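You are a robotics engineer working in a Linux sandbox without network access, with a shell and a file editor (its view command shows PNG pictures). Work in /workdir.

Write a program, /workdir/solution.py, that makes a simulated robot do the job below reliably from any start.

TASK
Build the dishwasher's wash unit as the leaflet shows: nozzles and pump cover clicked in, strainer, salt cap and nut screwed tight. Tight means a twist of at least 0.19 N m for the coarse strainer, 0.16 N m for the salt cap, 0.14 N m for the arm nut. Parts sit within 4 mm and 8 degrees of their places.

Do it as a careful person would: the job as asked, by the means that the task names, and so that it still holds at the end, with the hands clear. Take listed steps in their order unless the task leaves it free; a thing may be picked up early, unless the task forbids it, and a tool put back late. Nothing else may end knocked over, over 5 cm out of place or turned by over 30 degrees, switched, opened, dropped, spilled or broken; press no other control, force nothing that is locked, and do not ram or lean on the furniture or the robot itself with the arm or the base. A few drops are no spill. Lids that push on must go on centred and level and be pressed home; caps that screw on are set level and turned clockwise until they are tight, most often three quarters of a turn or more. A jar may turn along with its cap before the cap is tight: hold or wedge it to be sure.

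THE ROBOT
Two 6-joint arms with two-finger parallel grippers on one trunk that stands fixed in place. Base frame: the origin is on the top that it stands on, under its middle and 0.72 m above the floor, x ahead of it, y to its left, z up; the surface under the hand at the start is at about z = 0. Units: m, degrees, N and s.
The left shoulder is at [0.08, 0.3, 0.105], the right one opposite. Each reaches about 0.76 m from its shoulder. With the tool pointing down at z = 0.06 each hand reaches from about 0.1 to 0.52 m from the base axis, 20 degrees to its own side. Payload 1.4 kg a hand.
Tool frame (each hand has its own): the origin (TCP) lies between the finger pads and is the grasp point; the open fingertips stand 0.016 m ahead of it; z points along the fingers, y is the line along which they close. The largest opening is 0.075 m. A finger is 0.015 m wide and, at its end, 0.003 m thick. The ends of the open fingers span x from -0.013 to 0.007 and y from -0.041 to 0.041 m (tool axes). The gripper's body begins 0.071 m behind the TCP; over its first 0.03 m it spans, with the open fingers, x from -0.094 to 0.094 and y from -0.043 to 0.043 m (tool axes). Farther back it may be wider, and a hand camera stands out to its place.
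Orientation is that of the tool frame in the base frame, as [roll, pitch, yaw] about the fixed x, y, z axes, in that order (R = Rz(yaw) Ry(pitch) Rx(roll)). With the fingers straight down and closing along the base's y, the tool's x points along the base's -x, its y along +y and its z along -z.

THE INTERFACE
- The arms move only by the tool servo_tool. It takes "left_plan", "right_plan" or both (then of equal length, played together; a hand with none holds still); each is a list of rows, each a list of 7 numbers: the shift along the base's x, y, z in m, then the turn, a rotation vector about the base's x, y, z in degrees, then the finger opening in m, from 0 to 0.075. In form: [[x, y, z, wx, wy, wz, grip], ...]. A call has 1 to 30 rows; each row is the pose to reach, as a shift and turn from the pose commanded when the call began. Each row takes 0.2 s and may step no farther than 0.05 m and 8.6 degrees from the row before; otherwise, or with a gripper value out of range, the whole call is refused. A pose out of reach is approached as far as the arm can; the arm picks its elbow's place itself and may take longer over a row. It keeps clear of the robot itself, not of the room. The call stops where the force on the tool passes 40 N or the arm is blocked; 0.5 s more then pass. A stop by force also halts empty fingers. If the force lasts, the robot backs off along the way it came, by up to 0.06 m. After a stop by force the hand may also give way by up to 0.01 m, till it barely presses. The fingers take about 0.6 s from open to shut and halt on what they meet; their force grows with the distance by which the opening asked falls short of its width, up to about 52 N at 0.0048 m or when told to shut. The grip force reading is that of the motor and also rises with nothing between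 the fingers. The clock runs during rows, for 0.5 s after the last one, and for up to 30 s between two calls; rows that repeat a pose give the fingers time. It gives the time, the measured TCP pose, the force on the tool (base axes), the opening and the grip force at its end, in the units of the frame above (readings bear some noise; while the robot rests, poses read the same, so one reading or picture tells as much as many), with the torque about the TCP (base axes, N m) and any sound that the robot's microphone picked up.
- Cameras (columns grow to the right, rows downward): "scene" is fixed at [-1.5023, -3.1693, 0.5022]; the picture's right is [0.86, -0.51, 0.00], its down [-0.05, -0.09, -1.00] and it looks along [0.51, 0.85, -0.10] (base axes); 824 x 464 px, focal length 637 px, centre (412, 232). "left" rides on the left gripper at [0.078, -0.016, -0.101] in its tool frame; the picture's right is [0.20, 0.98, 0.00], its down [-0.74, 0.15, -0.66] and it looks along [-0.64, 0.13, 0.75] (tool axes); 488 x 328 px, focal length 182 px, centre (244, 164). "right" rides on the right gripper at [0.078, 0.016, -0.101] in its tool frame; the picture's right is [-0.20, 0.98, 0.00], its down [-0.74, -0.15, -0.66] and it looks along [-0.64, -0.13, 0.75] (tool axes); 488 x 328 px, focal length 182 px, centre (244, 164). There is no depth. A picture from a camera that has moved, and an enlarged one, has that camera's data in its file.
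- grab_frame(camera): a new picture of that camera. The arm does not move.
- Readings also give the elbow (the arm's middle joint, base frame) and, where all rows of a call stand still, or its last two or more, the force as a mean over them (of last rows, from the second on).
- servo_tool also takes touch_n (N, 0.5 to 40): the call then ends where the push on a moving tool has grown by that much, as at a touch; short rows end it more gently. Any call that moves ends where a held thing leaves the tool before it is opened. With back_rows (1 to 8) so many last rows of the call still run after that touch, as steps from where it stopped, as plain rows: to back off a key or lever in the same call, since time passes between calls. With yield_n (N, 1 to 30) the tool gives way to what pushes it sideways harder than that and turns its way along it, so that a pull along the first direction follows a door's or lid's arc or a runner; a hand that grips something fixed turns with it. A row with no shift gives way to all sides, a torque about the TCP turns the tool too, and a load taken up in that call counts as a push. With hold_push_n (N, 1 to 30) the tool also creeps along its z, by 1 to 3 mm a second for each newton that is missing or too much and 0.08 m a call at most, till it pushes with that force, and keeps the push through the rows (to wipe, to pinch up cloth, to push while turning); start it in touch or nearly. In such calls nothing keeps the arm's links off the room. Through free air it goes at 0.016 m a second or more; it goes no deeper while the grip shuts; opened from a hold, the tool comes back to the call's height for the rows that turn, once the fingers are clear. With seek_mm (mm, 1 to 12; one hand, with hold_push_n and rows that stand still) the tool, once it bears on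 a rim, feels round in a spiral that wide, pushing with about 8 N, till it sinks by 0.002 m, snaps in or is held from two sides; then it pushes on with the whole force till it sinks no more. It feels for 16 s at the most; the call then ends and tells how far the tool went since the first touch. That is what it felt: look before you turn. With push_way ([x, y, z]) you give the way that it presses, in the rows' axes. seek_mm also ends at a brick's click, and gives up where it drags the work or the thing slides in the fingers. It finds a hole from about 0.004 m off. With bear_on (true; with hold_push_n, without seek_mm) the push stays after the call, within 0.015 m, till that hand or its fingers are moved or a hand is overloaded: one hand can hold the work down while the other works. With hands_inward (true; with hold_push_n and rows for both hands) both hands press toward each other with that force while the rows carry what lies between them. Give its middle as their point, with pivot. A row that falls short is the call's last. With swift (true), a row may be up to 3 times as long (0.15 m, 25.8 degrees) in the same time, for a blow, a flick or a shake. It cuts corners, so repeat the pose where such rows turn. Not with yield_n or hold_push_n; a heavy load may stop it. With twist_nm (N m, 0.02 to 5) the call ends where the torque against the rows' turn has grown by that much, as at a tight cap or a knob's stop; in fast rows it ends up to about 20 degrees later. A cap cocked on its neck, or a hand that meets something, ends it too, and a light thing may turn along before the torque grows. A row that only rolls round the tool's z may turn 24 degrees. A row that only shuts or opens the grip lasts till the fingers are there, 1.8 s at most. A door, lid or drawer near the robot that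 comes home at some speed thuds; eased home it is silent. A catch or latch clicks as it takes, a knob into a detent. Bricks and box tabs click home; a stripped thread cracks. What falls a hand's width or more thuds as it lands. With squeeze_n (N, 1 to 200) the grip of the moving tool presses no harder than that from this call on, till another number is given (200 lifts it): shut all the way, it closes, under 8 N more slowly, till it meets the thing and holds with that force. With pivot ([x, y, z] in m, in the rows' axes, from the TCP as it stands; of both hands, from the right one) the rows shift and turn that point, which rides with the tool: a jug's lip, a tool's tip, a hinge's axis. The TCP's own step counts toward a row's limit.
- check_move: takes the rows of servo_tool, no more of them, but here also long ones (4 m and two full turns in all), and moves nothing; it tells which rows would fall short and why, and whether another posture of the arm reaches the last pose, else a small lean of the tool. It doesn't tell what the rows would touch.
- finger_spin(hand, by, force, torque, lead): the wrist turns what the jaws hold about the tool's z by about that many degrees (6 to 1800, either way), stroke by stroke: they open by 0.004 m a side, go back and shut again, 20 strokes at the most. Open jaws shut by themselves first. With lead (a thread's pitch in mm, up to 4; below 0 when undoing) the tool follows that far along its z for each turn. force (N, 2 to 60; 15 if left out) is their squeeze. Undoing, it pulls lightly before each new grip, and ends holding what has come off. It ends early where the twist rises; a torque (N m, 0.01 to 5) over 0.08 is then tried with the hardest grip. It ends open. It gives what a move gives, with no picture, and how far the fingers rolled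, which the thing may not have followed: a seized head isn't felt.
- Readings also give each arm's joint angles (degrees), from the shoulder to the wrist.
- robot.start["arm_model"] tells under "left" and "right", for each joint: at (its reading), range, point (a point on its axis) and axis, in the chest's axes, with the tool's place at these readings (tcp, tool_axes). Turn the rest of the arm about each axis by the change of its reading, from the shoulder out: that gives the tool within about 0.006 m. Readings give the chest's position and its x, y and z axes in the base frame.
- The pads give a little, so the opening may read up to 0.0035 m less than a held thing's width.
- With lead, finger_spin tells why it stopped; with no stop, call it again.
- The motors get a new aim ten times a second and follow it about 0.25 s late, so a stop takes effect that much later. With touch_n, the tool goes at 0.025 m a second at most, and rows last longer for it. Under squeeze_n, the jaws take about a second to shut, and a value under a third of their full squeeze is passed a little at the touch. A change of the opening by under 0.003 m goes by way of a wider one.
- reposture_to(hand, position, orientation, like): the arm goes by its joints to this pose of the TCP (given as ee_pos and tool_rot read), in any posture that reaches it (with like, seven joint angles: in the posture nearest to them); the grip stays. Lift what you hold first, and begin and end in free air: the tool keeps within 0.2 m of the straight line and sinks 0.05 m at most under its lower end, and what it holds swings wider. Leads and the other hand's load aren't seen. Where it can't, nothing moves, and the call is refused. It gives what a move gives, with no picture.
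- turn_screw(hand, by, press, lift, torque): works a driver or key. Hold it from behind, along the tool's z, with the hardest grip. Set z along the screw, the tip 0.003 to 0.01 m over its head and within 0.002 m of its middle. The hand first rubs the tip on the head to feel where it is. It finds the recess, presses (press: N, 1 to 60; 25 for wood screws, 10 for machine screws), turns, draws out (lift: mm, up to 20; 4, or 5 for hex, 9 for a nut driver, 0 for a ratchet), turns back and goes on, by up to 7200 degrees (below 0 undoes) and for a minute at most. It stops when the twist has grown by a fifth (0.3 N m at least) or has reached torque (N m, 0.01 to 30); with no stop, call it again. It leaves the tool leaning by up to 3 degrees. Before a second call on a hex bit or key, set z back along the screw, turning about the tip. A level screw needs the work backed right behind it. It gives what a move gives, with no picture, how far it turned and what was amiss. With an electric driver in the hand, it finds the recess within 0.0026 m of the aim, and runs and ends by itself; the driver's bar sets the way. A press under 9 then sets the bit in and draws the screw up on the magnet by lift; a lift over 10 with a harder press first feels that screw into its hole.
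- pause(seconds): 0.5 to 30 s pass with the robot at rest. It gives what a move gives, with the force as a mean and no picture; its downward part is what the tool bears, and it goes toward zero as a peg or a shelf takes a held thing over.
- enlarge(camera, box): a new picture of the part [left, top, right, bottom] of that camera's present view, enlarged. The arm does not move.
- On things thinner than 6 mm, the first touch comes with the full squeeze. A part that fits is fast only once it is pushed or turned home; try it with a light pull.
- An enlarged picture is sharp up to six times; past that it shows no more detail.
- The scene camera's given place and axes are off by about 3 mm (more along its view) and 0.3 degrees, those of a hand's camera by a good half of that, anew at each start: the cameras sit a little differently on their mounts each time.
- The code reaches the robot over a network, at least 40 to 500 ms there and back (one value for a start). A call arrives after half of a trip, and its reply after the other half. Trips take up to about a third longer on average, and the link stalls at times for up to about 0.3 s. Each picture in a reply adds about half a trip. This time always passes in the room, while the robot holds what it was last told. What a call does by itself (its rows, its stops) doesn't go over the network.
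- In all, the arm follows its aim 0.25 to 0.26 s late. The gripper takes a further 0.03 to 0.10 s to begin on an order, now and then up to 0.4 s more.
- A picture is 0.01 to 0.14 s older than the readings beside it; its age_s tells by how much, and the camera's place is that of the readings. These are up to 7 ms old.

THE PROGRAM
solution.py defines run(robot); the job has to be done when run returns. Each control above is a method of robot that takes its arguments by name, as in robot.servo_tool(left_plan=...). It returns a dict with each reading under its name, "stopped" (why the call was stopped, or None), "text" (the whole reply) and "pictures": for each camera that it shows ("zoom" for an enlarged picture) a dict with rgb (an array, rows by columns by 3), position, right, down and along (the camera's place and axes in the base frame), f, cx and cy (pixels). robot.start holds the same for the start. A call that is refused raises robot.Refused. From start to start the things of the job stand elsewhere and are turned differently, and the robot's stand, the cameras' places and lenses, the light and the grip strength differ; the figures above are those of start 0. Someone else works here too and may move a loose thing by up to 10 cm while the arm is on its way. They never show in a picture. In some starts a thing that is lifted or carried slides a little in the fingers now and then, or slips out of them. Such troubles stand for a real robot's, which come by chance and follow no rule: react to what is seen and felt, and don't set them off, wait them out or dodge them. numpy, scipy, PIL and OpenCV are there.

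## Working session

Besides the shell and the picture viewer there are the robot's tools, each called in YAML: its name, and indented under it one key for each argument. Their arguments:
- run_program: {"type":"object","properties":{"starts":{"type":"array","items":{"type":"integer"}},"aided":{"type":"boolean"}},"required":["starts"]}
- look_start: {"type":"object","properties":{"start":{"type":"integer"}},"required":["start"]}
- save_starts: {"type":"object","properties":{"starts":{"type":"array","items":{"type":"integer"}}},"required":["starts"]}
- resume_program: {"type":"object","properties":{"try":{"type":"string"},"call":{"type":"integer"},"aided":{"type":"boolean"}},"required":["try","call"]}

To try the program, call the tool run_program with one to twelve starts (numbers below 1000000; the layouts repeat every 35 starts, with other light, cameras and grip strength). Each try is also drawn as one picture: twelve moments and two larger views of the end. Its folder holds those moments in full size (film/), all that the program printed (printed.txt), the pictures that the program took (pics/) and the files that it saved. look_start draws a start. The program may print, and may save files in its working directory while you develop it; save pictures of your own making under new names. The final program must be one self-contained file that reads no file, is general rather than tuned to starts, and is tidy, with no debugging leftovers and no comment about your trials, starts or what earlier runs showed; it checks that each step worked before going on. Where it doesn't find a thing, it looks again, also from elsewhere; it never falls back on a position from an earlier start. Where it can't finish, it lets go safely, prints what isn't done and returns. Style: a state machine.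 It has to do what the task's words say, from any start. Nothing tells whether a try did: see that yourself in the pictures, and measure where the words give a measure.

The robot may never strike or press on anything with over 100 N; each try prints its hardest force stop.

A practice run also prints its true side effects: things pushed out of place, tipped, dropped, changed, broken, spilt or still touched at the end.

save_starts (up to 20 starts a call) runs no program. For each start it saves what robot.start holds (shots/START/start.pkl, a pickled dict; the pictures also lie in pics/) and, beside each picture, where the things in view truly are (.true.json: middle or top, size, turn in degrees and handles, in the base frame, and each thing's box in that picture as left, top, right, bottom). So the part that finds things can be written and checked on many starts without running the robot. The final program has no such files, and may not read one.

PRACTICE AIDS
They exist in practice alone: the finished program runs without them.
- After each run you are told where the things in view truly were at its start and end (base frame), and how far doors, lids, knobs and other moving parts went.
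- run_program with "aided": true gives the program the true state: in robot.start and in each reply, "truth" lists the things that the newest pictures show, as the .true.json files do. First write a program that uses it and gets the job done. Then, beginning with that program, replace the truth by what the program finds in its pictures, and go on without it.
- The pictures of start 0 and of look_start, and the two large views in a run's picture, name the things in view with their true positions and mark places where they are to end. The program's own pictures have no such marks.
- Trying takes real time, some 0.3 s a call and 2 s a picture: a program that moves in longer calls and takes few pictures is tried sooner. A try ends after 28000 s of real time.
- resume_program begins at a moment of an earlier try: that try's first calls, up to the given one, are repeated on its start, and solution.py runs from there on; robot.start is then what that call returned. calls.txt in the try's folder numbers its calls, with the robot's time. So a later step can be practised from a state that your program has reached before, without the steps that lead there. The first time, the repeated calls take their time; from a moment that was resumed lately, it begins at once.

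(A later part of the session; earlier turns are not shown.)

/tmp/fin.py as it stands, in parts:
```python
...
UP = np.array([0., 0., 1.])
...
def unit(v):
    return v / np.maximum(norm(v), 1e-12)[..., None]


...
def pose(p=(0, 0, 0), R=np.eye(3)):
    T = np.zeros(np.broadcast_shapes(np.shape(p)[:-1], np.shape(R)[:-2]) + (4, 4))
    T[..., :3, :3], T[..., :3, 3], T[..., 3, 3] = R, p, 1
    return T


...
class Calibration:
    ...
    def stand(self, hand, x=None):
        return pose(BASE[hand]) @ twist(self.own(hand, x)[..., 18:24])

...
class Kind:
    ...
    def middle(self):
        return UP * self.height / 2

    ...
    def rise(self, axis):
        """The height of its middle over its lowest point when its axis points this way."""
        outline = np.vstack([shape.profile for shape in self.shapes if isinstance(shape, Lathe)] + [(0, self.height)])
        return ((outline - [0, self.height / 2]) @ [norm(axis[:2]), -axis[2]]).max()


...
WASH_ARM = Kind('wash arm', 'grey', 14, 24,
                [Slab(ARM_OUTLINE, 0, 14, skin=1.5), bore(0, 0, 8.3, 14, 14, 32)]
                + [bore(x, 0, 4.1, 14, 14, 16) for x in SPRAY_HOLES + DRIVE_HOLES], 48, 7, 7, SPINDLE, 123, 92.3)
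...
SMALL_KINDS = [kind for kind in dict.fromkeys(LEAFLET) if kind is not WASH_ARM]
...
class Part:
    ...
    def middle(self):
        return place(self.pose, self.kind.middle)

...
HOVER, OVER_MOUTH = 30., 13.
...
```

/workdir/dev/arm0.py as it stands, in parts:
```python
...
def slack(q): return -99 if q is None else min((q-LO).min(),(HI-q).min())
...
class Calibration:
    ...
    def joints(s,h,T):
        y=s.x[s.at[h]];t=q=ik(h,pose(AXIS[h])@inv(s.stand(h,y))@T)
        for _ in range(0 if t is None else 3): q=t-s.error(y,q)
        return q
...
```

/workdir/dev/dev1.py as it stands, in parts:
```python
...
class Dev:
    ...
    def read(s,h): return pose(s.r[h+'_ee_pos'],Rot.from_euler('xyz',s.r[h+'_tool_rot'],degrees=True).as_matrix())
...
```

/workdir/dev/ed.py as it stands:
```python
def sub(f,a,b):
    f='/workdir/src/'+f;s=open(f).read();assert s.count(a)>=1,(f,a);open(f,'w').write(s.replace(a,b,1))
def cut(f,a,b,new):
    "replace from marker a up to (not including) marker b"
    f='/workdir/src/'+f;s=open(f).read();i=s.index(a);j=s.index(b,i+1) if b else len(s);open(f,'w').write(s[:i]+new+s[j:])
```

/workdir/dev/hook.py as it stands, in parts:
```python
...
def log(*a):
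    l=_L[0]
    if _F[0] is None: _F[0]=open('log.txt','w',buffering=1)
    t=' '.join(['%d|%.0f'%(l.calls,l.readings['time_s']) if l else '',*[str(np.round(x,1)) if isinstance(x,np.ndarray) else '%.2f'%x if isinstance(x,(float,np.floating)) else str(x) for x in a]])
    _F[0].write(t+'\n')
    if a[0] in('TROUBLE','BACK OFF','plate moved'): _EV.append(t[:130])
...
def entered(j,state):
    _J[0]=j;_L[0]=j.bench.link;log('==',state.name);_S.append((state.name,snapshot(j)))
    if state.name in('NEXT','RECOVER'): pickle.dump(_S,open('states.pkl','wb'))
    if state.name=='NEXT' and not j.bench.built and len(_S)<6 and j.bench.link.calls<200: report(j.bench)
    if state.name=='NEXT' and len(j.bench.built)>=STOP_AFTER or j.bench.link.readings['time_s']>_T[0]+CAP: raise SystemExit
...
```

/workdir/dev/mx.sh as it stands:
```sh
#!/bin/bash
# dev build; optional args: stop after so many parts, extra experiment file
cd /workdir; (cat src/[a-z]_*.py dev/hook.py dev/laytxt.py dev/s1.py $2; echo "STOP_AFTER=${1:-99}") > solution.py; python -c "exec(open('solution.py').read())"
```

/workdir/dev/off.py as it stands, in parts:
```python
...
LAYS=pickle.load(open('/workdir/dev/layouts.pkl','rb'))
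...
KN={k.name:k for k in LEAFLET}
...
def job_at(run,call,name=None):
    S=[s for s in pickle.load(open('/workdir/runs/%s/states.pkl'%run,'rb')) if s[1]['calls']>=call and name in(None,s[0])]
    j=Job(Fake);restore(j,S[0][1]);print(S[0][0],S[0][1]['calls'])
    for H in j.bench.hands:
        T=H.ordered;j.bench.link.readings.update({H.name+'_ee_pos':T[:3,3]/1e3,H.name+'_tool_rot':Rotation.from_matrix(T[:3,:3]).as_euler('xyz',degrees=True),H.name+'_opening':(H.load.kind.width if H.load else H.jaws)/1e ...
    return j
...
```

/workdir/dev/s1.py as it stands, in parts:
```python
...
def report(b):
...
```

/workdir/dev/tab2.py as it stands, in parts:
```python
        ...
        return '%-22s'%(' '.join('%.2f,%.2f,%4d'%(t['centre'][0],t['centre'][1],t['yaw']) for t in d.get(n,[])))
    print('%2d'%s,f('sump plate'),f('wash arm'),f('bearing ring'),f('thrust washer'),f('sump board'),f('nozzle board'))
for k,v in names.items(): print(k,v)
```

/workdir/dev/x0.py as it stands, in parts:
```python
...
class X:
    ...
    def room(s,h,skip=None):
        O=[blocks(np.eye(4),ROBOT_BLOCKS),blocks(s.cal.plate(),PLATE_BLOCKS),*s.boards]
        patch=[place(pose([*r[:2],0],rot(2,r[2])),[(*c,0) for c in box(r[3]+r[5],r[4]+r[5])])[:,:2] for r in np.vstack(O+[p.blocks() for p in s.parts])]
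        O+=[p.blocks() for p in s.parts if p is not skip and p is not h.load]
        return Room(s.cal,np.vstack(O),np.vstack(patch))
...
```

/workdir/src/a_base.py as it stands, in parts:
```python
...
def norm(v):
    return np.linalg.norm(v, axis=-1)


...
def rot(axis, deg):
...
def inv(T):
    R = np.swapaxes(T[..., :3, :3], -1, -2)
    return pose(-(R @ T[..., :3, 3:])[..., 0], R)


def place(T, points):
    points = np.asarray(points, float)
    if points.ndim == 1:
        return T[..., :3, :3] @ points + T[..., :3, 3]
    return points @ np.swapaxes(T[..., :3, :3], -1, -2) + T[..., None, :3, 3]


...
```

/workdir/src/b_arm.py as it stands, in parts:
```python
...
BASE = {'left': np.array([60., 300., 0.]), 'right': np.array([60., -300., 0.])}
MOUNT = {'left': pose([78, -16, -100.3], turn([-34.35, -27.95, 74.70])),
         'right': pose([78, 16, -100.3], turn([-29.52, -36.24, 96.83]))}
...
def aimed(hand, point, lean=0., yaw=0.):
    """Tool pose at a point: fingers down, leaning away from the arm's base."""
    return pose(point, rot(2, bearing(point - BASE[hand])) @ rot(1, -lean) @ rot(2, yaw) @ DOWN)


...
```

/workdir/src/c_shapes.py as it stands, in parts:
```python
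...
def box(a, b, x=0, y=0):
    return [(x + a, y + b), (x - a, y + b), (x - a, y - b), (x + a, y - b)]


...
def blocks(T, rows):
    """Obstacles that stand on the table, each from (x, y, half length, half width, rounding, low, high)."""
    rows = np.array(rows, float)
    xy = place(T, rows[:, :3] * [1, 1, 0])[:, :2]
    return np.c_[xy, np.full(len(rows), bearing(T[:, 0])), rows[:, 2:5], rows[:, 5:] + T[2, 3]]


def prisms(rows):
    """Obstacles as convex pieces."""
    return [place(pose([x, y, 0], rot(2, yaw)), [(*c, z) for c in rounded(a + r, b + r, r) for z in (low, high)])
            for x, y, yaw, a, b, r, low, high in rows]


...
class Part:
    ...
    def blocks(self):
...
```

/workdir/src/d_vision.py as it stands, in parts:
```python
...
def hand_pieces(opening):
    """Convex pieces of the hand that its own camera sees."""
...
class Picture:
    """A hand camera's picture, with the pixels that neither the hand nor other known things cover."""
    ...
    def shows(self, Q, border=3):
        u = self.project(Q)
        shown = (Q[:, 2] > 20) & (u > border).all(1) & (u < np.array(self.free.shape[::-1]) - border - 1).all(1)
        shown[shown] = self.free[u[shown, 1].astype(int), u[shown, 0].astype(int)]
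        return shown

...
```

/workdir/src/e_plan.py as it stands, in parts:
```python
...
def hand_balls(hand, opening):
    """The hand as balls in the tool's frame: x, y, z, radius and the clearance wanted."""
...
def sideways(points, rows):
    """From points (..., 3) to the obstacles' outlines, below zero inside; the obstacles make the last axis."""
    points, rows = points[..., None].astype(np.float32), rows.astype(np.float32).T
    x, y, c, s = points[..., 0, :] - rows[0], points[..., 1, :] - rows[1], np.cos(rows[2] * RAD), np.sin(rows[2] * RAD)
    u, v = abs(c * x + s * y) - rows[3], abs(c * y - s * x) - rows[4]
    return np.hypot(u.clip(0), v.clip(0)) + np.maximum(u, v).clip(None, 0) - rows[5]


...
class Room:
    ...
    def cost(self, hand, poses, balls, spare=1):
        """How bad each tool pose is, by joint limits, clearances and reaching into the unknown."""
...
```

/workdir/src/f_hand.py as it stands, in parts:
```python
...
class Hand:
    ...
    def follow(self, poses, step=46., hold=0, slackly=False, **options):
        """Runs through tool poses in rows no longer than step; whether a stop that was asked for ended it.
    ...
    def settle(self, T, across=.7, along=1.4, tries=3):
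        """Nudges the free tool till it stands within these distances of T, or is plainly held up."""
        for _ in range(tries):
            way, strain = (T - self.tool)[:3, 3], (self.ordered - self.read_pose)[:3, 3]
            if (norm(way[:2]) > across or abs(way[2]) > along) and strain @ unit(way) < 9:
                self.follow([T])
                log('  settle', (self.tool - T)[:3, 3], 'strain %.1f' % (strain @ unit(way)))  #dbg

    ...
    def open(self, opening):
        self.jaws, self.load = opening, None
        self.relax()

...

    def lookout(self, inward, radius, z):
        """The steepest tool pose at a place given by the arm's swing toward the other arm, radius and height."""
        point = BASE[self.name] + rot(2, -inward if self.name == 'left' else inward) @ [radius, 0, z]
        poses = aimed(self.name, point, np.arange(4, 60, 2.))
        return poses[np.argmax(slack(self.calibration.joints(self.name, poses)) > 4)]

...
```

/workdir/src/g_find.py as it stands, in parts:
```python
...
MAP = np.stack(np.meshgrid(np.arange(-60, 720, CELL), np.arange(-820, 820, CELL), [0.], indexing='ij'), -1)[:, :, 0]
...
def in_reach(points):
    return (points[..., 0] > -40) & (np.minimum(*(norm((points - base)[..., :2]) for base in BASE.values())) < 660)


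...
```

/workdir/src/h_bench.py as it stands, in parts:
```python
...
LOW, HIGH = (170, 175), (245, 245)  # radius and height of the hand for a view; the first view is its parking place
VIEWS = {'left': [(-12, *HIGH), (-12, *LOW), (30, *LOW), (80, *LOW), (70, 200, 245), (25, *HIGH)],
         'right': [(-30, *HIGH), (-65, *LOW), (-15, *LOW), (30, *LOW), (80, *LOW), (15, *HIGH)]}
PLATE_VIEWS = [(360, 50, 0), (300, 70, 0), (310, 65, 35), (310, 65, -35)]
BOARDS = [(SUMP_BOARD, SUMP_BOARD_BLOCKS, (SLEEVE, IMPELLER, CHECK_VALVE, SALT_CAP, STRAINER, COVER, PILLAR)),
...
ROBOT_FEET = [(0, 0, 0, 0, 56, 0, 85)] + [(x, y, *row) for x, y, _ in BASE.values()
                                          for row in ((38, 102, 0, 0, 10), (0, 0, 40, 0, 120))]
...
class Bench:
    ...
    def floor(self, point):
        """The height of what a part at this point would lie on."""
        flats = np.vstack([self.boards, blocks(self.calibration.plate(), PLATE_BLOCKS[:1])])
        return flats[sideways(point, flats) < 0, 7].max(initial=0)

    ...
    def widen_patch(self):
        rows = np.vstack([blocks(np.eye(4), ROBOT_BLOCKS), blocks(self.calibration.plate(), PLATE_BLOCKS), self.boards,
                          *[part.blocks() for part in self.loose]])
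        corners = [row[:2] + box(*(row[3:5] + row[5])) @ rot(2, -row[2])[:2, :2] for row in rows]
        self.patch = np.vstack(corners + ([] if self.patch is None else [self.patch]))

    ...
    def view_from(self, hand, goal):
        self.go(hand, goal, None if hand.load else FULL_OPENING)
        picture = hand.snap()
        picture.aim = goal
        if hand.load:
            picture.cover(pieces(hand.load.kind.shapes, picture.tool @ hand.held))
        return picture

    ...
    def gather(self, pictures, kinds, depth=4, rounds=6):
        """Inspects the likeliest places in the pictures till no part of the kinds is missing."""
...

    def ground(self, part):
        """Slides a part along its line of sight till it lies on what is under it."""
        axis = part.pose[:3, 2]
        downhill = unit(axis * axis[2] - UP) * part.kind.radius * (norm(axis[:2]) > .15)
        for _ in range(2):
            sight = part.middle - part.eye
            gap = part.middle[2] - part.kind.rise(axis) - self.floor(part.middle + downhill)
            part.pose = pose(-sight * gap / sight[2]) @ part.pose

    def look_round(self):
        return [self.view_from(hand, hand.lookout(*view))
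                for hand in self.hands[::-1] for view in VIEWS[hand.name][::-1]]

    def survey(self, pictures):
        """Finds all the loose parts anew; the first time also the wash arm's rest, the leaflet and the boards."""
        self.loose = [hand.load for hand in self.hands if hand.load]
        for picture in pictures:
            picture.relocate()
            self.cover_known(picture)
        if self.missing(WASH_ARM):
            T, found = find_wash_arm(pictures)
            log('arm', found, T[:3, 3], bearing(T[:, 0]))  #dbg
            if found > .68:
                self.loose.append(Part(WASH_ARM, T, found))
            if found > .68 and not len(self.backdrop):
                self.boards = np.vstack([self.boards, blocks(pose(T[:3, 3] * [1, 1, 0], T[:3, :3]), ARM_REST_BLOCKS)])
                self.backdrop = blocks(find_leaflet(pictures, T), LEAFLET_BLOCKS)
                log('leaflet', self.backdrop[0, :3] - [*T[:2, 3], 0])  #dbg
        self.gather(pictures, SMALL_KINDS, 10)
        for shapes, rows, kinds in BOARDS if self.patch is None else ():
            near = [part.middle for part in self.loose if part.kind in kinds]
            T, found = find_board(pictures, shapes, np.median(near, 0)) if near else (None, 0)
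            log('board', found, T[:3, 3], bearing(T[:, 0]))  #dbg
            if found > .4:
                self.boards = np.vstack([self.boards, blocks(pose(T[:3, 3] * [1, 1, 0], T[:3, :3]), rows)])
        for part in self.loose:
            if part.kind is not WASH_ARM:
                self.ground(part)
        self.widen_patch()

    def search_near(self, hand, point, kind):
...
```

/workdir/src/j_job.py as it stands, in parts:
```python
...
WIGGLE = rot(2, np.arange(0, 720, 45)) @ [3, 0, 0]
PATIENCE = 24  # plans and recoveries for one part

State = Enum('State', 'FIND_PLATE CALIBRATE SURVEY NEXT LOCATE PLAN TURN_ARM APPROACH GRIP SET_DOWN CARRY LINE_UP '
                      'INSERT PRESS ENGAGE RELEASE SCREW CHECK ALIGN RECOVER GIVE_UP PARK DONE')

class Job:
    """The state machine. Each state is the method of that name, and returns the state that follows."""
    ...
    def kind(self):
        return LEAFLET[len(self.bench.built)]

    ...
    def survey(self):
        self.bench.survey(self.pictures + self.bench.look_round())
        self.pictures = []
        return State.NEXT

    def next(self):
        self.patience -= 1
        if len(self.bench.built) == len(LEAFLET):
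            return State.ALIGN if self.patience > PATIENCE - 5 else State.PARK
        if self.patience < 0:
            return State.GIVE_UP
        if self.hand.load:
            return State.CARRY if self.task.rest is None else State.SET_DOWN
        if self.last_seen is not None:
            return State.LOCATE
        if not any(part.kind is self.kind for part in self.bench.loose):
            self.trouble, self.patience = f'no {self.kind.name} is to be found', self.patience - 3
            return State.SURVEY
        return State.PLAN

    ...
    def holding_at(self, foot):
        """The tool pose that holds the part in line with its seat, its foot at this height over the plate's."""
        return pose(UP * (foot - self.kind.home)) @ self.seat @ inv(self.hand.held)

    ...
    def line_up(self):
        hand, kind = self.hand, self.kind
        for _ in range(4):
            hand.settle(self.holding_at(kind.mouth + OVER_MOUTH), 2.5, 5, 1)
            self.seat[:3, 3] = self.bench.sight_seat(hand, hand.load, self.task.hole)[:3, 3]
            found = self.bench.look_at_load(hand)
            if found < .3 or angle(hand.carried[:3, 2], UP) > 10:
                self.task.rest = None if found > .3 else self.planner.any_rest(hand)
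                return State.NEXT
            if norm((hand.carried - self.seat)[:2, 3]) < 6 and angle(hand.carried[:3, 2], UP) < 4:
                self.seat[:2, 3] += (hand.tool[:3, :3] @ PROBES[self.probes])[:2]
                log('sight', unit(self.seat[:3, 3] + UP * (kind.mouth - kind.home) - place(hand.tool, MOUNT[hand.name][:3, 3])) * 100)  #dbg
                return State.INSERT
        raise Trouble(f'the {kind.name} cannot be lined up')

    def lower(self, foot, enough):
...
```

```bash
cd /workdir; export OMP_NUM_THREADS=1; cat > /tmp/t23.py <<'EOF'
exec(open('dev/off.py').read())
j=Job(Fake);b=j.bench
def look(h,inward,radius,z,roll=0):
    point=BASE[h.name]+rot(2,-inward if h.name=='left' else inward)@[radius,0,z]
    poses=aimed(h.name,point,np.arange(4,60,2.),-roll if h.name=='left' else roll)
    ok=slack(b.calibration.joints(h.name,poses))>4;assert ok.any()
    return poses[np.argmax(ok)]
def seen(h,T):
    p=Picture.__new__(Picture);p.f=182.;p.centre=np.array([243.5,163.5]);p.tool=T;p.pose=T@MOUNT[h.name];p.free=np.ones((328,488),bool)
    p.cover([place(T,x) for x in hand_pieces(75)],3.5);p.cover(prisms(blocks(np.eye(4),ROBOT_FEET)))
    ok=np.ones(MAP.shape[:2],bool)
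    for c in box(14,14):
        Q=place(inv(p.pose),(MAP+[*c,11]).reshape(-1,3));ok&=(p.shows(Q)&(norm(Q)<500)).reshape(ok.shape)
    return ok
def cover(V):
    n=sum(seen(h,look(h,*v)).astype(int) for h in b.hands for v in V[h.name])
    im=np.array([(200,0,0),(255,170,0),(170,220,120),(60,170,60)],np.uint8)[n.clip(0,3)];im[~in_reach(MAP)]=40
    im[(sideways(MAP,blocks(np.eye(4),ROBOT_FEET))<0).any(-1)]=(90,90,90)
    im=cv2.resize(im,None,fx=3,fy=3,interpolation=0)
    for L in LAYS.values():
        for t in L:
            if t['name'] in KN: cv2.circle(im,(int((t['centre'][1]*1e3+820)*.75),int((t['centre'][0]*1e3+60)*.75)),2,(0,0,0),-1)
    return im
if __name__=='__main__':
    ims=[cover(VIEWS)]
    for e in sys.argv[1:]:
        X=eval(e);ims.append(cover({k:VIEWS[k]+X for k in VIEWS}))
    cv2.imwrite('pics/a.png',np.vstack([i[::-1,::-1,::-1] for i in ims]))
EOF
python /tmp/t23.py "[(-35,190,215,105),(35,190,215,-105)]"
```

```text
(no output)
```

View /workdir/pics/a.png

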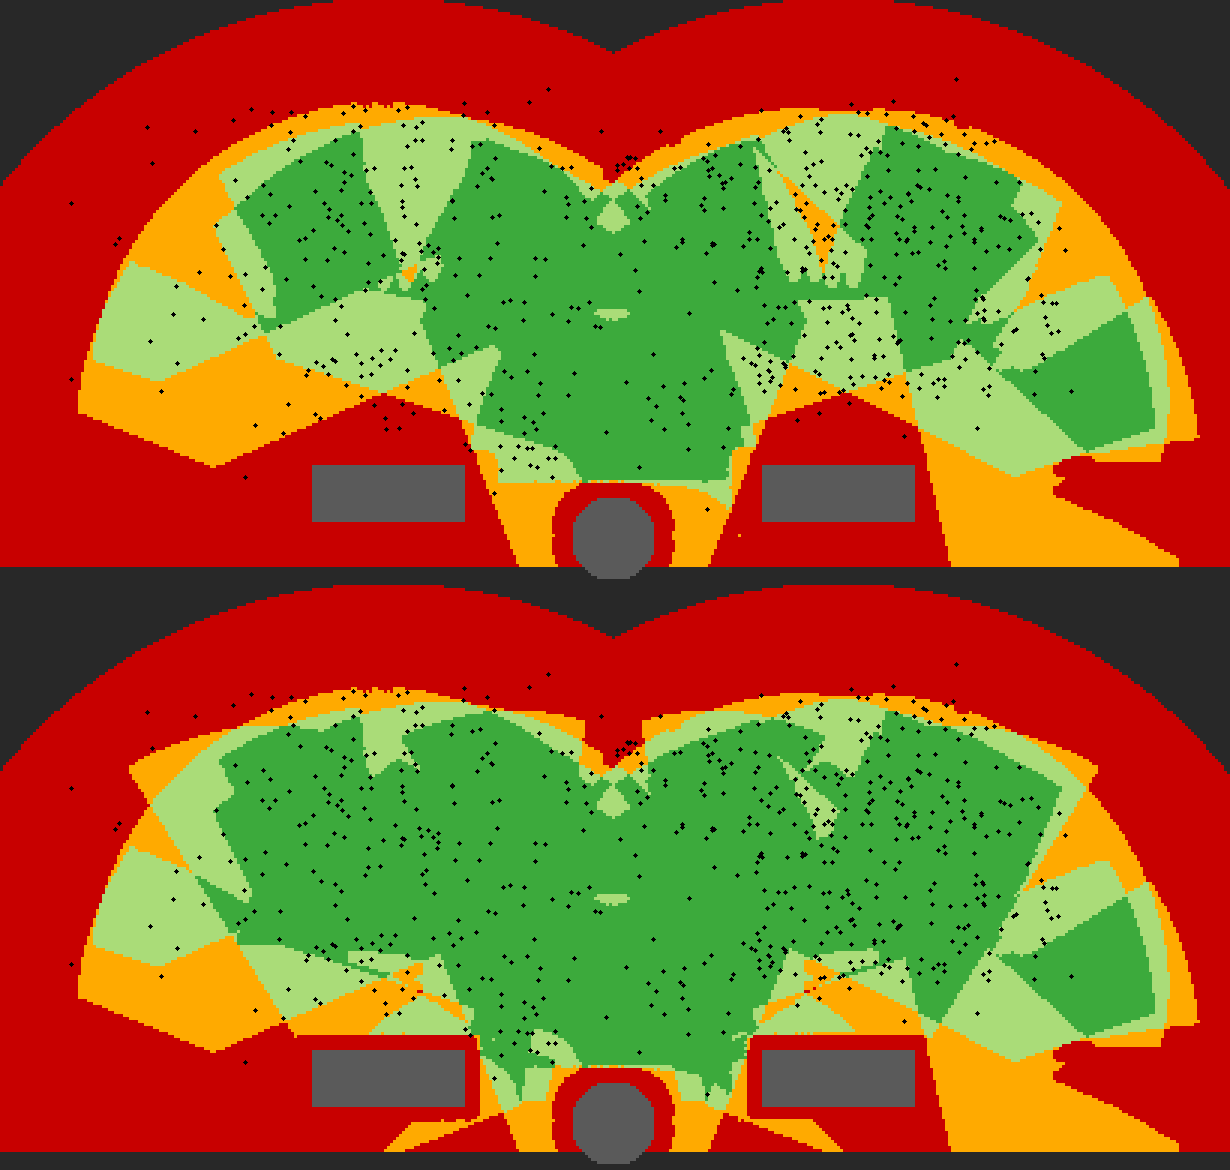

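```bash
cd /workdir; export OMP_NUM_THREADS=1; cat > /tmp/t24.py <<'EOF'
exec(open('/tmp/t23.py').read().replace("__name__=='__main__'","0"))
N={'left':[(-15,190,215,105),(60,190,215,105),(40,330,215,0),(0,330,215,-30),(50,190,215,-105),(-5,190,215,-105)]}
N['right']=[(-45,190,215,105),(45,190,215,105),(30,330,215,0),(-20,330,215,-30),(40,190,215,-105),(-30,190,215,-105)]
ims=[cover(N),cover({k:VIEWS[k]+N[k] for k in N})]
cv2.imwrite('pics/a.png',cv2.resize(np.vstack([i[::-1,::-1,::-1] for i in ims]),None,fx=.75,fy=.75,interpolation=cv2.INTER_AREA))
jj=job_at('044_start46',400);bb=jj.bench
for h in bb.hands:
    for v in N[h.name]:
        T=look(h,*v);B=hand_balls(h.name,75);print(h.name,v,bb.room(h).cost(h.name,T,B).round(1),bb.calibration.joints(h.name,T).round(),'ymax',(place(T,B[:,:3])[:,1]+B[:,3]).max().round())
EOF
python /tmp/t24.py
```

```text
CARRY 405
left (-15, 190, 215, 105) 1.0 [ -4. -33. 110.  82.   8.  87.] ymax 443.0
left (60, 190, 215, 105) 0.9 [-80. -32. 110.  81.   8.  86.] ymax 225.0
left (40, 330, 215, 0) 0.6 [-40.  11.  71.  80.   1.  -0.] ymax 166.0
left (0, 330, 215, -30) 0.5 [  4.   9.  73.  80.   0. -26.] ymax 400.0
left (50, 190, 215, -105) 0.9 [-31. -33. 110.  82.  -5. -87.] ymax 277.0
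left (-5, 190, 215, -105) 1.0 [ 24. -33. 110.  82.  -5. -86.] ymax 424.0
right (-45, 190, 215, 105) 1.7 [-24. -30. 110.  84.  -7. -83.] ymax -312.0
right (45, 190, 215, 105) 1.6 [ 58. -31. 110.  84.  -3. -90.] ymax -80.0
right (30, 330, 215, 0) 1.8 [28. 14. 68. 85.  2.  0.] ymax -45.0
right (-20, 330, 215, -30) 1.5 [-23.  13.  70.  84.   1.  28.] ymax -309.0
right (40, 190, 215, -105) 1.6 [ 18. -30. 110.  84.   8.  86.] ymax -100.0
right (-30, 190, 215, -105) 1.6 [-45. -30. 110.  84.   5.  92.] ymax -307.0
```

View /workdir/pics/a.png

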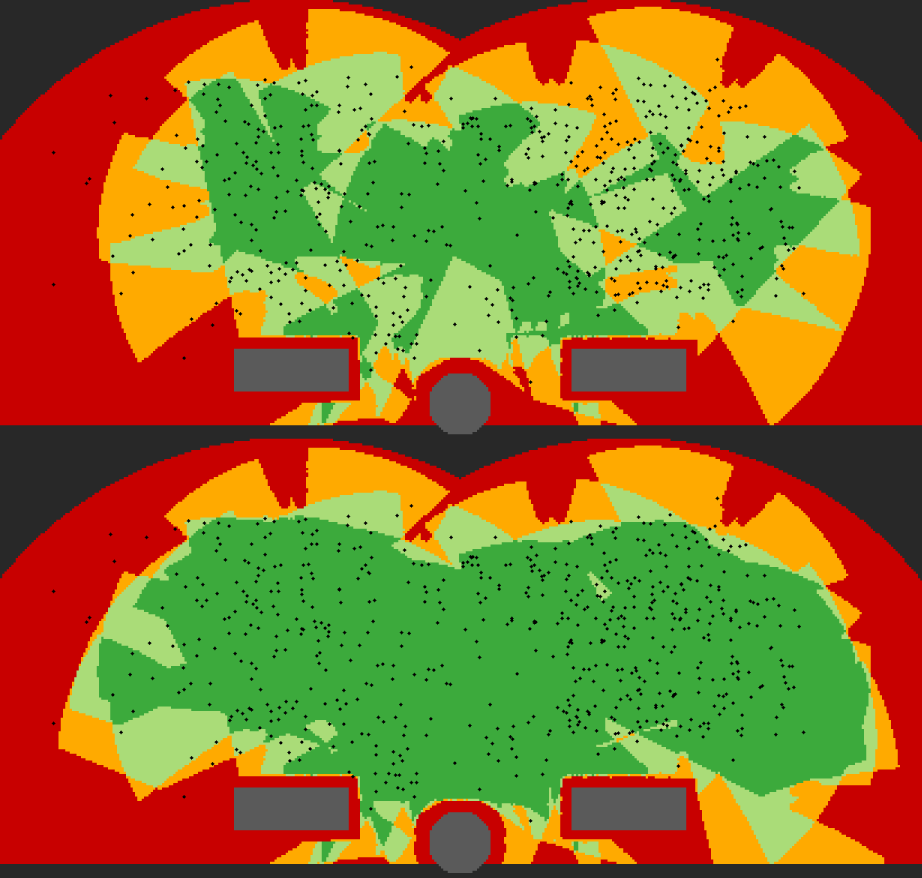

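```bash
cd /workdir; export OMP_NUM_THREADS=1; cat > /tmp/t25.py <<'EOF'
exec(open('/tmp/t23.py').read().replace("__name__=='__main__'","0"))
def cam(h,T):
    p=Picture.__new__(Picture);p.f=182.;p.centre=np.array([243.5,163.5]);p.tool=T;p.pose=T@MOUNT[h.name];p.free=np.ones((328,488),bool)
    p.cover([place(T,x) for x in hand_pieces(75)],3.5);p.cover(prisms(blocks(np.eye(4),ROBOT_FEET)));return p
C=[cam(h,look(h,*v)) for h in b.hands for v in VIEWS[h.name]]
for n,L in sorted(LAYS.items()):
    sb=[t['centre'][1] for t in L if t['name']=='sump board']
    for t in L:
        if t['name'] in KN and t['name']!='wash arm':
            P=np.array(t['centre'])*1e3;r=KN[t['name']].radius+8;d=[]
            for p in C:
                Q=place(inv(p.pose),P+np.array([(*c,0) for c in box(r,r)]+[(0,0,0)]));s=p.shows(Q).mean()
                if s>.3 and norm(Q[-1])<600: d.append((int(norm(Q[-1])),float(s)))
            if not any(x<520 and s==1 for x,s in d): print(n,sb,t['name'],P,d)
EOF
python /tmp/t25.py; grep -l MISSED runs/0[234]*/log.txt | while read f; do echo $f $(grep -o "MISSED [a-z ]*\[[^]]*\]" $f | head -3); done | tail -20
```

```text
0 [0.3] mesh sleeve [572. 288.  20.] [(475, 0.8), (493, 0.8)]
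0 [0.3] coarse strainer [162. 306.  30.] [(234, 0.4), (244, 0.4), (584, 1.0)]
3 [0.485] mesh sleeve [142. 442.  20.] [(281, 0.8)]
4 [0.385] spray nozzle [545. -61.  11.] [(582, 1.0), (535, 1.0), (527, 1.0), (571, 1.0), (502, 0.6)]
6 [0.385] mesh sleeve [544. 559.  20.] [(515, 0.8), (537, 0.8), (579, 0.8), (573, 0.8)]
6 [0.385] spray nozzle [ 169. -273.    7.] [(566, 1.0), (576, 0.4), (262, 0.6)]
8 [0.285] coarse strainer [191. 338.  30.] [(241, 0.8), (260, 0.6)]
10 [] mesh sleeve [550. 623.  20.] [(552, 0.6)]
10 [] salt cap [162. 392.  11.] [(269, 0.8)]
11 [0.276] arm nut [ 138. -386.   11.] [(255, 0.4), (265, 0.6)]
11 [0.276] pump impeller [119. 193.  14.] [(258, 0.8), (486, 0.6)]
11 [0.276] spray nozzle [ 159. -244.   11.] [(537, 1.0), (548, 0.4), (255, 0.6)]
13 [0.185] salt cap [601.  89.  11.] [(550, 1.0), (566, 1.0), (565, 1.0), (537, 1.0)]
14 [] mesh sleeve [268. 502.  28.] [(346, 0.8), (335, 0.8)]
14 [] pump impeller [149. 287.  14.] [(572, 1.0)]
16 [0.285] salt cap [577. 276.  11.] [(485, 0.8), (501, 0.8)]
17 [0.374] pump impeller [147. 305.  14.] [(587, 1.0)]
17 [0.374] drive nozzle [ 182. -313.   11.] [(256, 0.8), (268, 0.6)]
19 [0.185] mesh sleeve [173. 227.  20.] [(249, 0.8), (269, 0.6), (535, 0.4), (521, 1.0)]
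20 [0.185] pump impeller [127. 199.  14.] [(254, 0.4), (259, 0.6), (492, 0.6)]
23 [] pump impeller [449. 725.  14.] [(566, 1.0)]
23 [] mesh sleeve [502. 617.  20.] [(519, 0.8)]
23 [] pump cover [ 83. 493.  17.] [(317, 0.4)]
23 [] coarse strainer [214. 724.  30.] [(497, 0.4), (488, 0.8)]
26 [0.385] coarse strainer [168. 268.  30.] [(237, 0.4), (239, 0.6), (551, 1.0)]
27 [0.37] mesh sleeve [274. 492.  25.] [(344, 0.8), (333, 0.8), (375, 0.4)]
29 [0.18] pump impeller [ 62. 161.  14.] [(256, 0.8), (455, 0.4)]
30 [0.185] pump impeller [181. 283.  14.] [(253, 0.4), (259, 0.6), (574, 1.0)]
31 [0.21] arm nut [ 614. -455.   11.] [(531, 0.6), (557, 1.0), (592, 1.0), (560, 1.0)]
32 [0.235] salt cap [179. 321.  11.] [(256, 0.6), (269, 0.4)]
33 [0.203] coarse strainer [345. 313.  35.] [(311, 0.8), (306, 0.8), (327, 0.8), (332, 0.8)]
34 [0.317] mesh sleeve [167. 399.  20.] [(263, 0.8)]
runs/042_start15/log.txt MISSED drive nozzle [ 192.42 -494.14 7. ]
runs/042_start2/log.txt MISSED thrust washer [ 472.26 -408.31 18. ]
runs/043_start41/log.txt MISSED wash arm [496.01 84.87 19. ]
runs/043_start72/log.txt MISSED wash arm [498.14 -19.91 19. ]
runs/044_start46/log.txt MISSED arm nut [ 133.04 -389.63 11. ]
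```

```bash
cd /workdir; X='settle|==|^[0-9|]* sight |plate|  strain'; W=150 dev/lg 044_start87 692 730 "$X"; echo ...; W=150 dev/lg 044_start87 796 816 'settle|==|^[0-9|]* sight |plate'; echo; echo 76; W=150 dev/lg 044_start76 684 700 'settle|==|^[0-9|]* sight |plate';  echo ...; W=150 dev/lg 044_start76 718 750 "$X"
```

```text
692|1089 eased [1.5 1.5] 98.15 F 0.20 tips 14.0 probe 1
696|1092 seat 0.84 [ 1.6 -0.4 -1. ] yaw 7.0
697|1092 check spray nozzle 0.77 [ 0.8  1.  -0.9] tilt 2.1 
697|1092 plan spray nozzle right cost 18.0 lean -50 hole -124 rest None at [ 492.2 -274.2    7.6]
700|1124 recheck 0.54 [-0.6 -1.2 -0.6] tilt 89 
704|1129 close [ 0.3  0.3 -0. ] F 2.40
705|1130 shut 13.50 35.70
706|1130 held 0.66 0.67 [ 1.8  0.5 -0.4 -0.  -1.   0. ]
706|1130 grip off 0.66 -0.84 1.97
708|1133 held 0.69 0.69 [ 0.   0.   0.1  0.  -0.1  0. ]
709|1133 not allowed 12 right hand would fall short: row 10, 11, 12 (row 10: the arm would meet the other arm; short by 0.005 m and 1.0 degrees; no cl
710|1133 not allowed 12 right hand would fall short: row 10, 11, 12 (row 10: the arm would meet the other arm; short by 0.022 m and 6.0 degrees; no cl
710|1133 TROUBLE CARRY the right hand cannot get there
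713|1140 held 0.67 0.67 [-0.  -0.  -0.  -0.1  0.   0. ]
718|1146 set down [1.9 0.2 1.8] F 1.30
721|1150 plan spray nozzle right cost 21.4 lean -55 hole -124 rest [141.8 -79.1   7.5] at [ 494.3 -277.1    9.2]
724|1177 recheck 0.60 [-0.1  0.1 -2.4] tilt 89 
728|1183 close [-0.1  0.4  0.1] F 2.00
729|1184 shut 13.10 39.90
730|1184 held 0.69 0.71 [ 1.3  0.5 -0.2 -0.8  3.1 -0. ]
730|1184 grip off 0.69 -0.78 1.40
...
796|1313 set down [-0.2 -0.2  1.4] F 4.10
799|1317 plan spray nozzle right cost 18.0 lean 68 hole -124 rest [128.5 -94.4   7.5] at [132.3 -23.1   9.4]
803|1350 recheck 0.54 [ 0.9 -1.6 -3.2] tilt 93 
807|1355   strain right [-2.7  2.1 -7.7] 0.63 F [ 3.  -5.7  8.8]
808|1356   strain right [ -3.5   1.7 -12.3] 1.74 F [ 3.4 -9.9 13.8]
808|1356 close [0.8 0.5 4.5] F 13.80
808|1356 TROUBLE GRIP the fingers met something on their way down
809|1358 plan spray nozzle left cost 17.2 lean 90 hole -124 rest [236.8 468.3  15.5] at [133.1 -24.7   6.2]
813|1376 recheck 0.47 [ 0.3 -0.2  2. ] tilt 92 

76
685|996 plan spray nozzle right cost 9.0 lean -45 hole -124 rest None at [195.5 -99.1  11. ]
686|996 not allowed 11 right hand would fall short: row 6, 7, 8, 9, 10, 11 (row 6: the arm would meet the robot's body; short by 0.002 m and 6.0 degre
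687|996 not allowed 11 right hand would fall short: row 7, 8, 9, 10, 11 (row 7: the arm would meet the robot's body; short by 0.011 m and 20.0 degrees
688|996 not allowed 12 right hand would fall short: row 6, 7, 8, 9, 10, 11, 12 (row 6: the arm would meet the robot's body; short by 0.002 m and 6.0 d
691|1014 recheck 0.55 [-2.7  0.6 -3.9] tilt 89 
693|1017   strain right [-1.   0.1 -8.5] 0.85 F [ 2.7 -3.6  5.4]
694|1018   strain right [ -2.2  -0.4 -13.4] 1.28 F [ 1.7 -4.5  9.9]
694|1018 close [1.1 0.5 4.9] F 9.90
694|1018 TROUBLE GRIP the fingers met something on their way down
695|1020 plan spray nozzle left cost 15.8 lean 90 hole -124 rest [271.  -67.2   7.5] at [192.9 -98.4   7.2]
699|1053 recheck 0.58 [-1.7 -4.3  1.1] tilt 94 
...
721|1088 close [ 0.3  0.2 -0.3] F -0.50
722|1089 shut 13.30 39.30
723|1089 held 0.57 0.57 [ 1.1  0.6  0.1  0.  -1.   0. ]
723|1089 grip off 0.57 0.59 1.33
725|1090 held 0.65 0.71 [ 0.9 -0.5  3.6 -0.4 -5.3  0. ]
726|1090 carry cost 16.8 heading 255.00 0.00
729|1098 seat 0.83 [ 0.5  0.8 -1.6] yaw -183.2
730|1098 held 0.66 0.80 [-1.4  0.5 -3.  -0.1  5.2  0. ]
732|1098 seat 0.82 [ 0.5  0.8 -1.6] yaw -183.2
733|1098 held 0.79 0.77 [-0.1  0.  -0.3  0.1  0.   0. ]
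735|1098 seat 0.83 [ 0.5  0.8 -1.7] yaw -183.2
736|1098 held 0.77 0.75 [-0.   0.  -0.1  0.1  0.  -0. ]
738|1098 seat 0.82 [ 0.5  0.8 -1.6] yaw -183.2
739|1098 held 0.77 0.76 [-0.   0.  -0.1  0.1  0.  -0. ]
739|1098 TROUBLE LINE_UP the spray nozzle cannot be lined up
741|1102 carry cost 15.7 heading 240.00 7.50
744|1104 seat 0.82 [-0.4 -0.  -0.5] yaw -183.1
745|1104 held 0.78 0.77 [ 0.   0.  -0.   0.2 -0.   0. ]
749|1108 near [ 1.9 -0. ] 108.21 F -1.10
750|1110 lower 100.30 [1.5 0. ] 102.87 F 1.10 
```

```bash
cd /workdir; X='settle|==|^[0-9|]* sight |plate'; W=150 dev/lg 044_start49 636 662 "$X"; echo 63; W=150 dev/lg 044_start63 592 618 "$X"; echo; grep -h -c impassable runs/044_start*/log.txt | xargs; grep  "travel\|arrived off\|tighter" runs/044_start*/log.txt | cut -c10-110
```

```text
638|1121 seat 0.92 [-0.2 -0.5 -0.4] yaw -183.2
639|1121 check spray nozzle 0.74 [ 1.1 -0.5 -1.2] tilt 1.0 
639|1121 plan spray nozzle left cost 1.5 lean 30 hole -124 rest None at [455.8 -67.2  19.1]
642|1129 recheck 0.72 [ 1.2 -3.9 -0.5] tilt 0 
644|1133 close [-0.2 -0.4 -0.4] F -0.10
645|1135 shut 13.60 34.90
646|1135 held 0.68 0.72 [ 0.6  0.2  0.2 -0.2  1.4 -0. ]
646|1135 grip off 0.68 -1.33 1.07
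647|1138  # servo_tool stopped in row 4 (left hand): the held thing left the tool; the commanded pose is now the measured one 
648|1140 TROUBLE GRIP the spray nozzle slipped out
656|1148 inspect spray nozzle [457.4 -73.6  15. ] spray nozzle 0.75 [455.8 -70.5  16.1] 0.96
656|1148 plan spray nozzle right cost 1.6 lean 30 hole 48 rest None at [ 474.8 -191.4   19. ]
660|1160 recheck 0.74 [ 0.4 -0.3 -0. ] tilt 0 
63
592|853 seat 0.80 [ 0.3 -0.9  0.1] yaw 174.8
593|853 check spray nozzle 0.60 [-0.2  0.7 -1. ] tilt 0.5 
593|853 plan spray nozzle right cost 1.3 lean -20 hole 48 rest None at [ 535.  -231.9   11.1]
596|862 recheck 0.57 [-0.5  0.7  2. ] tilt 0 
598|864 close [-0.2  0.8  0.7] F 0.70
599|866 shut 13.20 35.90
600|866 held 0.67 0.56 [-0.6 -0.  -0.1  0.1 -0.  -0.1]
600|866 grip off 0.67 1.31 -1.30
601|868  # servo_tool stopped in row 4 (right hand): the held thing left the tool; the commanded pose is now the measured one 
602|870 TROUBLE GRIP the spray nozzle slipped out
610|884 inspect spray nozzle [ 532.3 -234.3   15. ] spray nozzle 0.64 [ 534.5 -231.6    9.1] 0.38
610|884 plan spray nozzle right cost 0.9 lean 20 hole 48 rest None at [ 324.  -425.8   19.1]
613|892 recheck 0.62 [-2.2 -2.6 -1.5] tilt 0 
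615|895 close [-0.7  0.2  0.3] F 1.00
616|897 shut 13.50 35.70
617|897 held 0.68 0.69 [ 0.9 -0.3  1.4 -0.4 -1.4  0. ]
617|897 grip off 0.68 -2.99 2.48

0 0 0 0 0 0 0 0 0 0 0 0
start43/log.txt:376|652 arrived off [3.5 0.8 4.8] [-4.6, 1.1, -0.6]
start43/log.txt:387|666 arrived off [-4.1  2.3 -9.2] [0.7, -0.8, -1.0]
start43/log.txt:716|1260 arrived off [3.1 1.7 7.5] [-0.3, 0.0, -0.3]
start43/log.txt:814|1399 arrived off [ 1.  -1.4  6.5] [0.2, -0.8, 0.0]
start43/log.txt:850|1463 arrived off [-1.8 -2.  -9. ] [2.0, -0.9, 0.8]
start45/log.txt:463|647 arrived off [5.2 0.1 3.9] [0.2, 0.2, -0.5]
start56/log.txt:2|5 arrived off [-0.6 -0.8  6.5] [0.8, -0.1, 2.0]
start56/log.txt:18|43 arrived off [ 2.1  2.6 -5.1] [0.2, 0.6, 1.1]
start56/log.txt:157|280 arrived off [ 3.5 -3.4  3.8] [0.8, -1.2, 0.3]
start56/log.txt:173|304 arrived off [-3.5  1.6 -5.5] [-0.1, 0.5, 0.4]
start56/log.txt:312|546 arrived off [-2.6  0.5 -8.8] [0.9, -0.9, -0.5]
start56/log.txt:330|573 arrived off [ 2.7 -3.4  7.2] [1.0, -0.1, 0.5]
start56/log.txt:400|679 arrived off [-2.2  4.5 -6.8] [0.5, -0.9, -0.8]
start63/log.txt:353|504 arrived off [ 0.2 -2.8 -6. ] [0.9, 0.2, 0.2]
start63/log.txt:371|524 arrived off [0.7 3.7 6.9] [-0.4, 0.0, 0.4]
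start63/log.txt:642|957 grasp got tighter 3.26 8.77
start76/log.txt:333|461 arrived off [-0.1 -2.5  5.7] [-0.1, 0.6, 0.6]
start76/log.txt:359|491 arrived off [ 0.8  2.8 -5.3] [2.0, 0.2, 0.7]
start87/log.txt:833|1406 grasp got tighter 2.93 15.92
```

```bash
cd /workdir; W=150 dev/lg 044_start56 150 235 'settle|==|^[0-9|]* sight |strain' | grep -E "twist|stroke|eased|plan|plate|check" | head -50; grep -h -o "heard:.*" runs/044_start*/log.txt | sort | uniq -c
```

```text
160|282 plate 0.87 [ 2.9 -0.8 -0.4 -0.  -0.  -0.1]
171|294 plate 0.88 [ 1.8  0.1 -0.1 -0.  -0.  -0.1]
172|294 check check valve 0.72 [-0.1 -0.5 -1.2] tilt 0.3 
172|294 plan salt cap right cost 1.0 lean 15 hole 0 rest None at [230.8 110.8  18.9]
176|309 recheck 0.61 [-2.4 -0.1  0.1] tilt 0 
188|325 plate 0.71 [-0.4 -1.1 -0.4 -0.5 -0.2  0.1]
196|339 stroke 111.66 False False [-0.3  0.5  2.5] T 0.02 F 1.60 
202|349 plate 0.78 [ 0.4 -0.8 -0.7 -0.4 -0.2  0.1]
209|360 stroke 149.48 False True [-0.5 -0.2  0.8] T 0.03 F 2.00 
214|371 stroke 149.48 False True [0.5 0.5 2.9] T 0.00 F 3.70 
219|384 stroke 149.17 False False [0.2 0.4 3.3] T 0.08 F 3.40 
224|396 stroke 148.38 False False [0.1 0.4 1.8] T 0.13 F 3.20 
230|407 twist 0.36
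231|409 twist 0.64
232|410 eased -0.09
232|410 stroke 14.06 True False [0.8 0.8 4.2] T -0.09 F -0.40 
    100 heard: snap
```

```bash
cd /workdir; export OMP_NUM_THREADS=1; cat > /tmp/e4.py <<'EOF'
exec(open('/workdir/dev/ed.py').read())
sub('f_hand.py','''    def lookout(self, inward, radius, z):
        """The steepest tool pose at a place given by the arm's swing toward the other arm, radius and height."""
        point = BASE[self.name] + rot(2, -inward if self.name == 'left' else inward) @ [radius, 0, z]
        poses = aimed(self.name, point, np.arange(4, 60, 2.))
''','''    def lookout(self, inward, radius, z, roll=0):
        """The steepest tool pose at a radius and height; the arm's swing and the hand's roll count toward the other."""
        side = -1 if self.name == 'left' else 1
        point = BASE[self.name] + rot(2, side * inward) @ [radius, 0, z]
        poses = aimed(self.name, point, np.arange(4, 60, 2.), side * roll)
''')
sub('h_bench.py','''PLATE_VIEWS = ''','''IN, OUT, AFAR = (190, 215, 105), (190, 215, -105), (330, 215)  # rolled, a hand sees the table round its own arm's foot
NOOKS = {'left': [(-15, *IN), (60, *IN), (40, *AFAR), (0, *AFAR), (-35, *AFAR), (-75, *LOW), (-5, *OUT), (50, *OUT)],
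         'right': [(-45, *IN), (45, *IN), (35, *AFAR), (-5, *AFAR), (-45, *AFAR), (-30, *OUT), (40, *OUT)]}
PLATE_VIEWS = ''')
cut('h_bench.py','    def ground(self, part)','    def survey(self, pictures)','''    def ground(self, part):
        """Slides a part along its line of sight till it lies on what is under it."""
        axis = part.pose[:3, 2]
        downhill = unit(axis * axis[2] - UP) * part.kind.radius * (norm(axis[:2]) > .15)
        for _ in range(2):
            sight = part.middle - part.eye
            gap = part.middle[2] - part.kind.rise(axis) - self.floor(part.middle + downhill)
            part.pose = pose(-sight * gap / sight[2]) @ part.pose

    def take_in(self, known):
        """Grounds the parts that were found after those known, and widens the patch to them."""
        for part in self.loose:
            if part not in known and part.kind is not WASH_ARM:
                self.ground(part)
        self.widen_patch()

    def look_round(self, views):
        """Takes the views, but for those that go past the kit on the left, where a wall may stand."""
        goals = [(hand, hand.lookout(*view)) for hand in self.hands[::-1] for view in views[hand.name][::-1]]
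        return [self.view_from(hand, goal) for hand, goal in goals
                if self.patch is None or goal[1, 3] < self.patch[:, 1].max() - 50]

''')
sub('h_bench.py','''        self.loose = [hand.load for hand in self.hands if hand.load]
        for picture in pictures:''','''        self.loose = []
        for picture in pictures:''')
sub('h_bench.py','''        for part in self.loose:
            if part.kind is not WASH_ARM:
                self.ground(part)
        self.widen_patch()
''','''        self.take_in([])

    def search_nooks(self):
        """Looks for the missing parts where the first views show little."""
        known = list(self.loose)
        self.gather(self.look_round(NOOKS), SMALL_KINDS, 10, 10)
        self.take_in(known)
''')
sub('h_bench.py','''        for part in self.loose:
            if part not in known and kind is not WASH_ARM:
                self.ground(part)
        self.widen_patch()
''','''        self.take_in(known)
''')
sub('j_job.py','''State = Enum('State', 'FIND_PLATE CALIBRATE SURVEY NEXT LOCATE PLAN TURN_ARM APPROACH GRIP SET_DOWN CARRY LINE_UP '
                      'INSERT PRESS''','''State = Enum('State', 'FIND_PLATE CALIBRATE SURVEY RUMMAGE NEXT LOCATE PLAN TURN_ARM APPROACH GRIP SET_DOWN CARRY '
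                      'LINE_UP INSERT PRESS''')
sub('j_job.py','''        self.bench.survey(self.pictures + self.bench.look_round())
        self.pictures = []
        return State.NEXT
''','''        self.bench.survey(self.pictures + self.bench.look_round(VIEWS))
        self.pictures = []
        return State.RUMMAGE if any(map(self.bench.missing, SMALL_KINDS)) else State.NEXT

    def rummage(self):
        self.bench.search_nooks()
        return State.NEXT
''')
sub('j_job.py','self.patience - 3','self.patience - 7')
sub('j_job.py','PATIENCE = 24','PATIENCE = 36')
sub('j_job.py','''        for _ in range(4):
            hand.settle(self.holding_at(kind.mouth + OVER_MOUTH), 2.5, 5, 1)
''','''        hand.settle(self.holding_at(kind.mouth + OVER_MOUTH), 2.5, 5, 1)
        for _ in range(4):
''')
sub('j_job.py','''                return State.INSERT
''','''                return State.INSERT
            hand.follow([self.holding_at(kind.mouth + OVER_MOUTH)], hold=1)
''')
EOF
python /tmp/e4.py; dev/final.sh /tmp/fin.py; sed -i 's/len(_S)<6 and j.bench.link.calls<200/len(_S)<6 and j.bench.link.calls<250/' dev/hook.py; cat > /tmp/x_nook.py <<'EOF'
_survey=Job.survey
def _sv(self):
    _survey(self);b=self.bench;report(b)
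    r=lambda p:min(norm((p.middle-B)[:2]) for B in BASE.values())
    gone=[p for p in b.loose if p.kind is not WASH_ARM and not 215<r(p)<490];log('FORGET',[(p.kind.name,p.middle.round()) for p in gone])
    b.loose=[p for p in b.loose if p not in gone];b.patch=None;b.widen_patch()
    return State.RUMMAGE
Job.survey=_sv
EOF
dev/mx.sh 0 /tmp/x_nook.py
```

```text
2460 /tmp/fin.py
```

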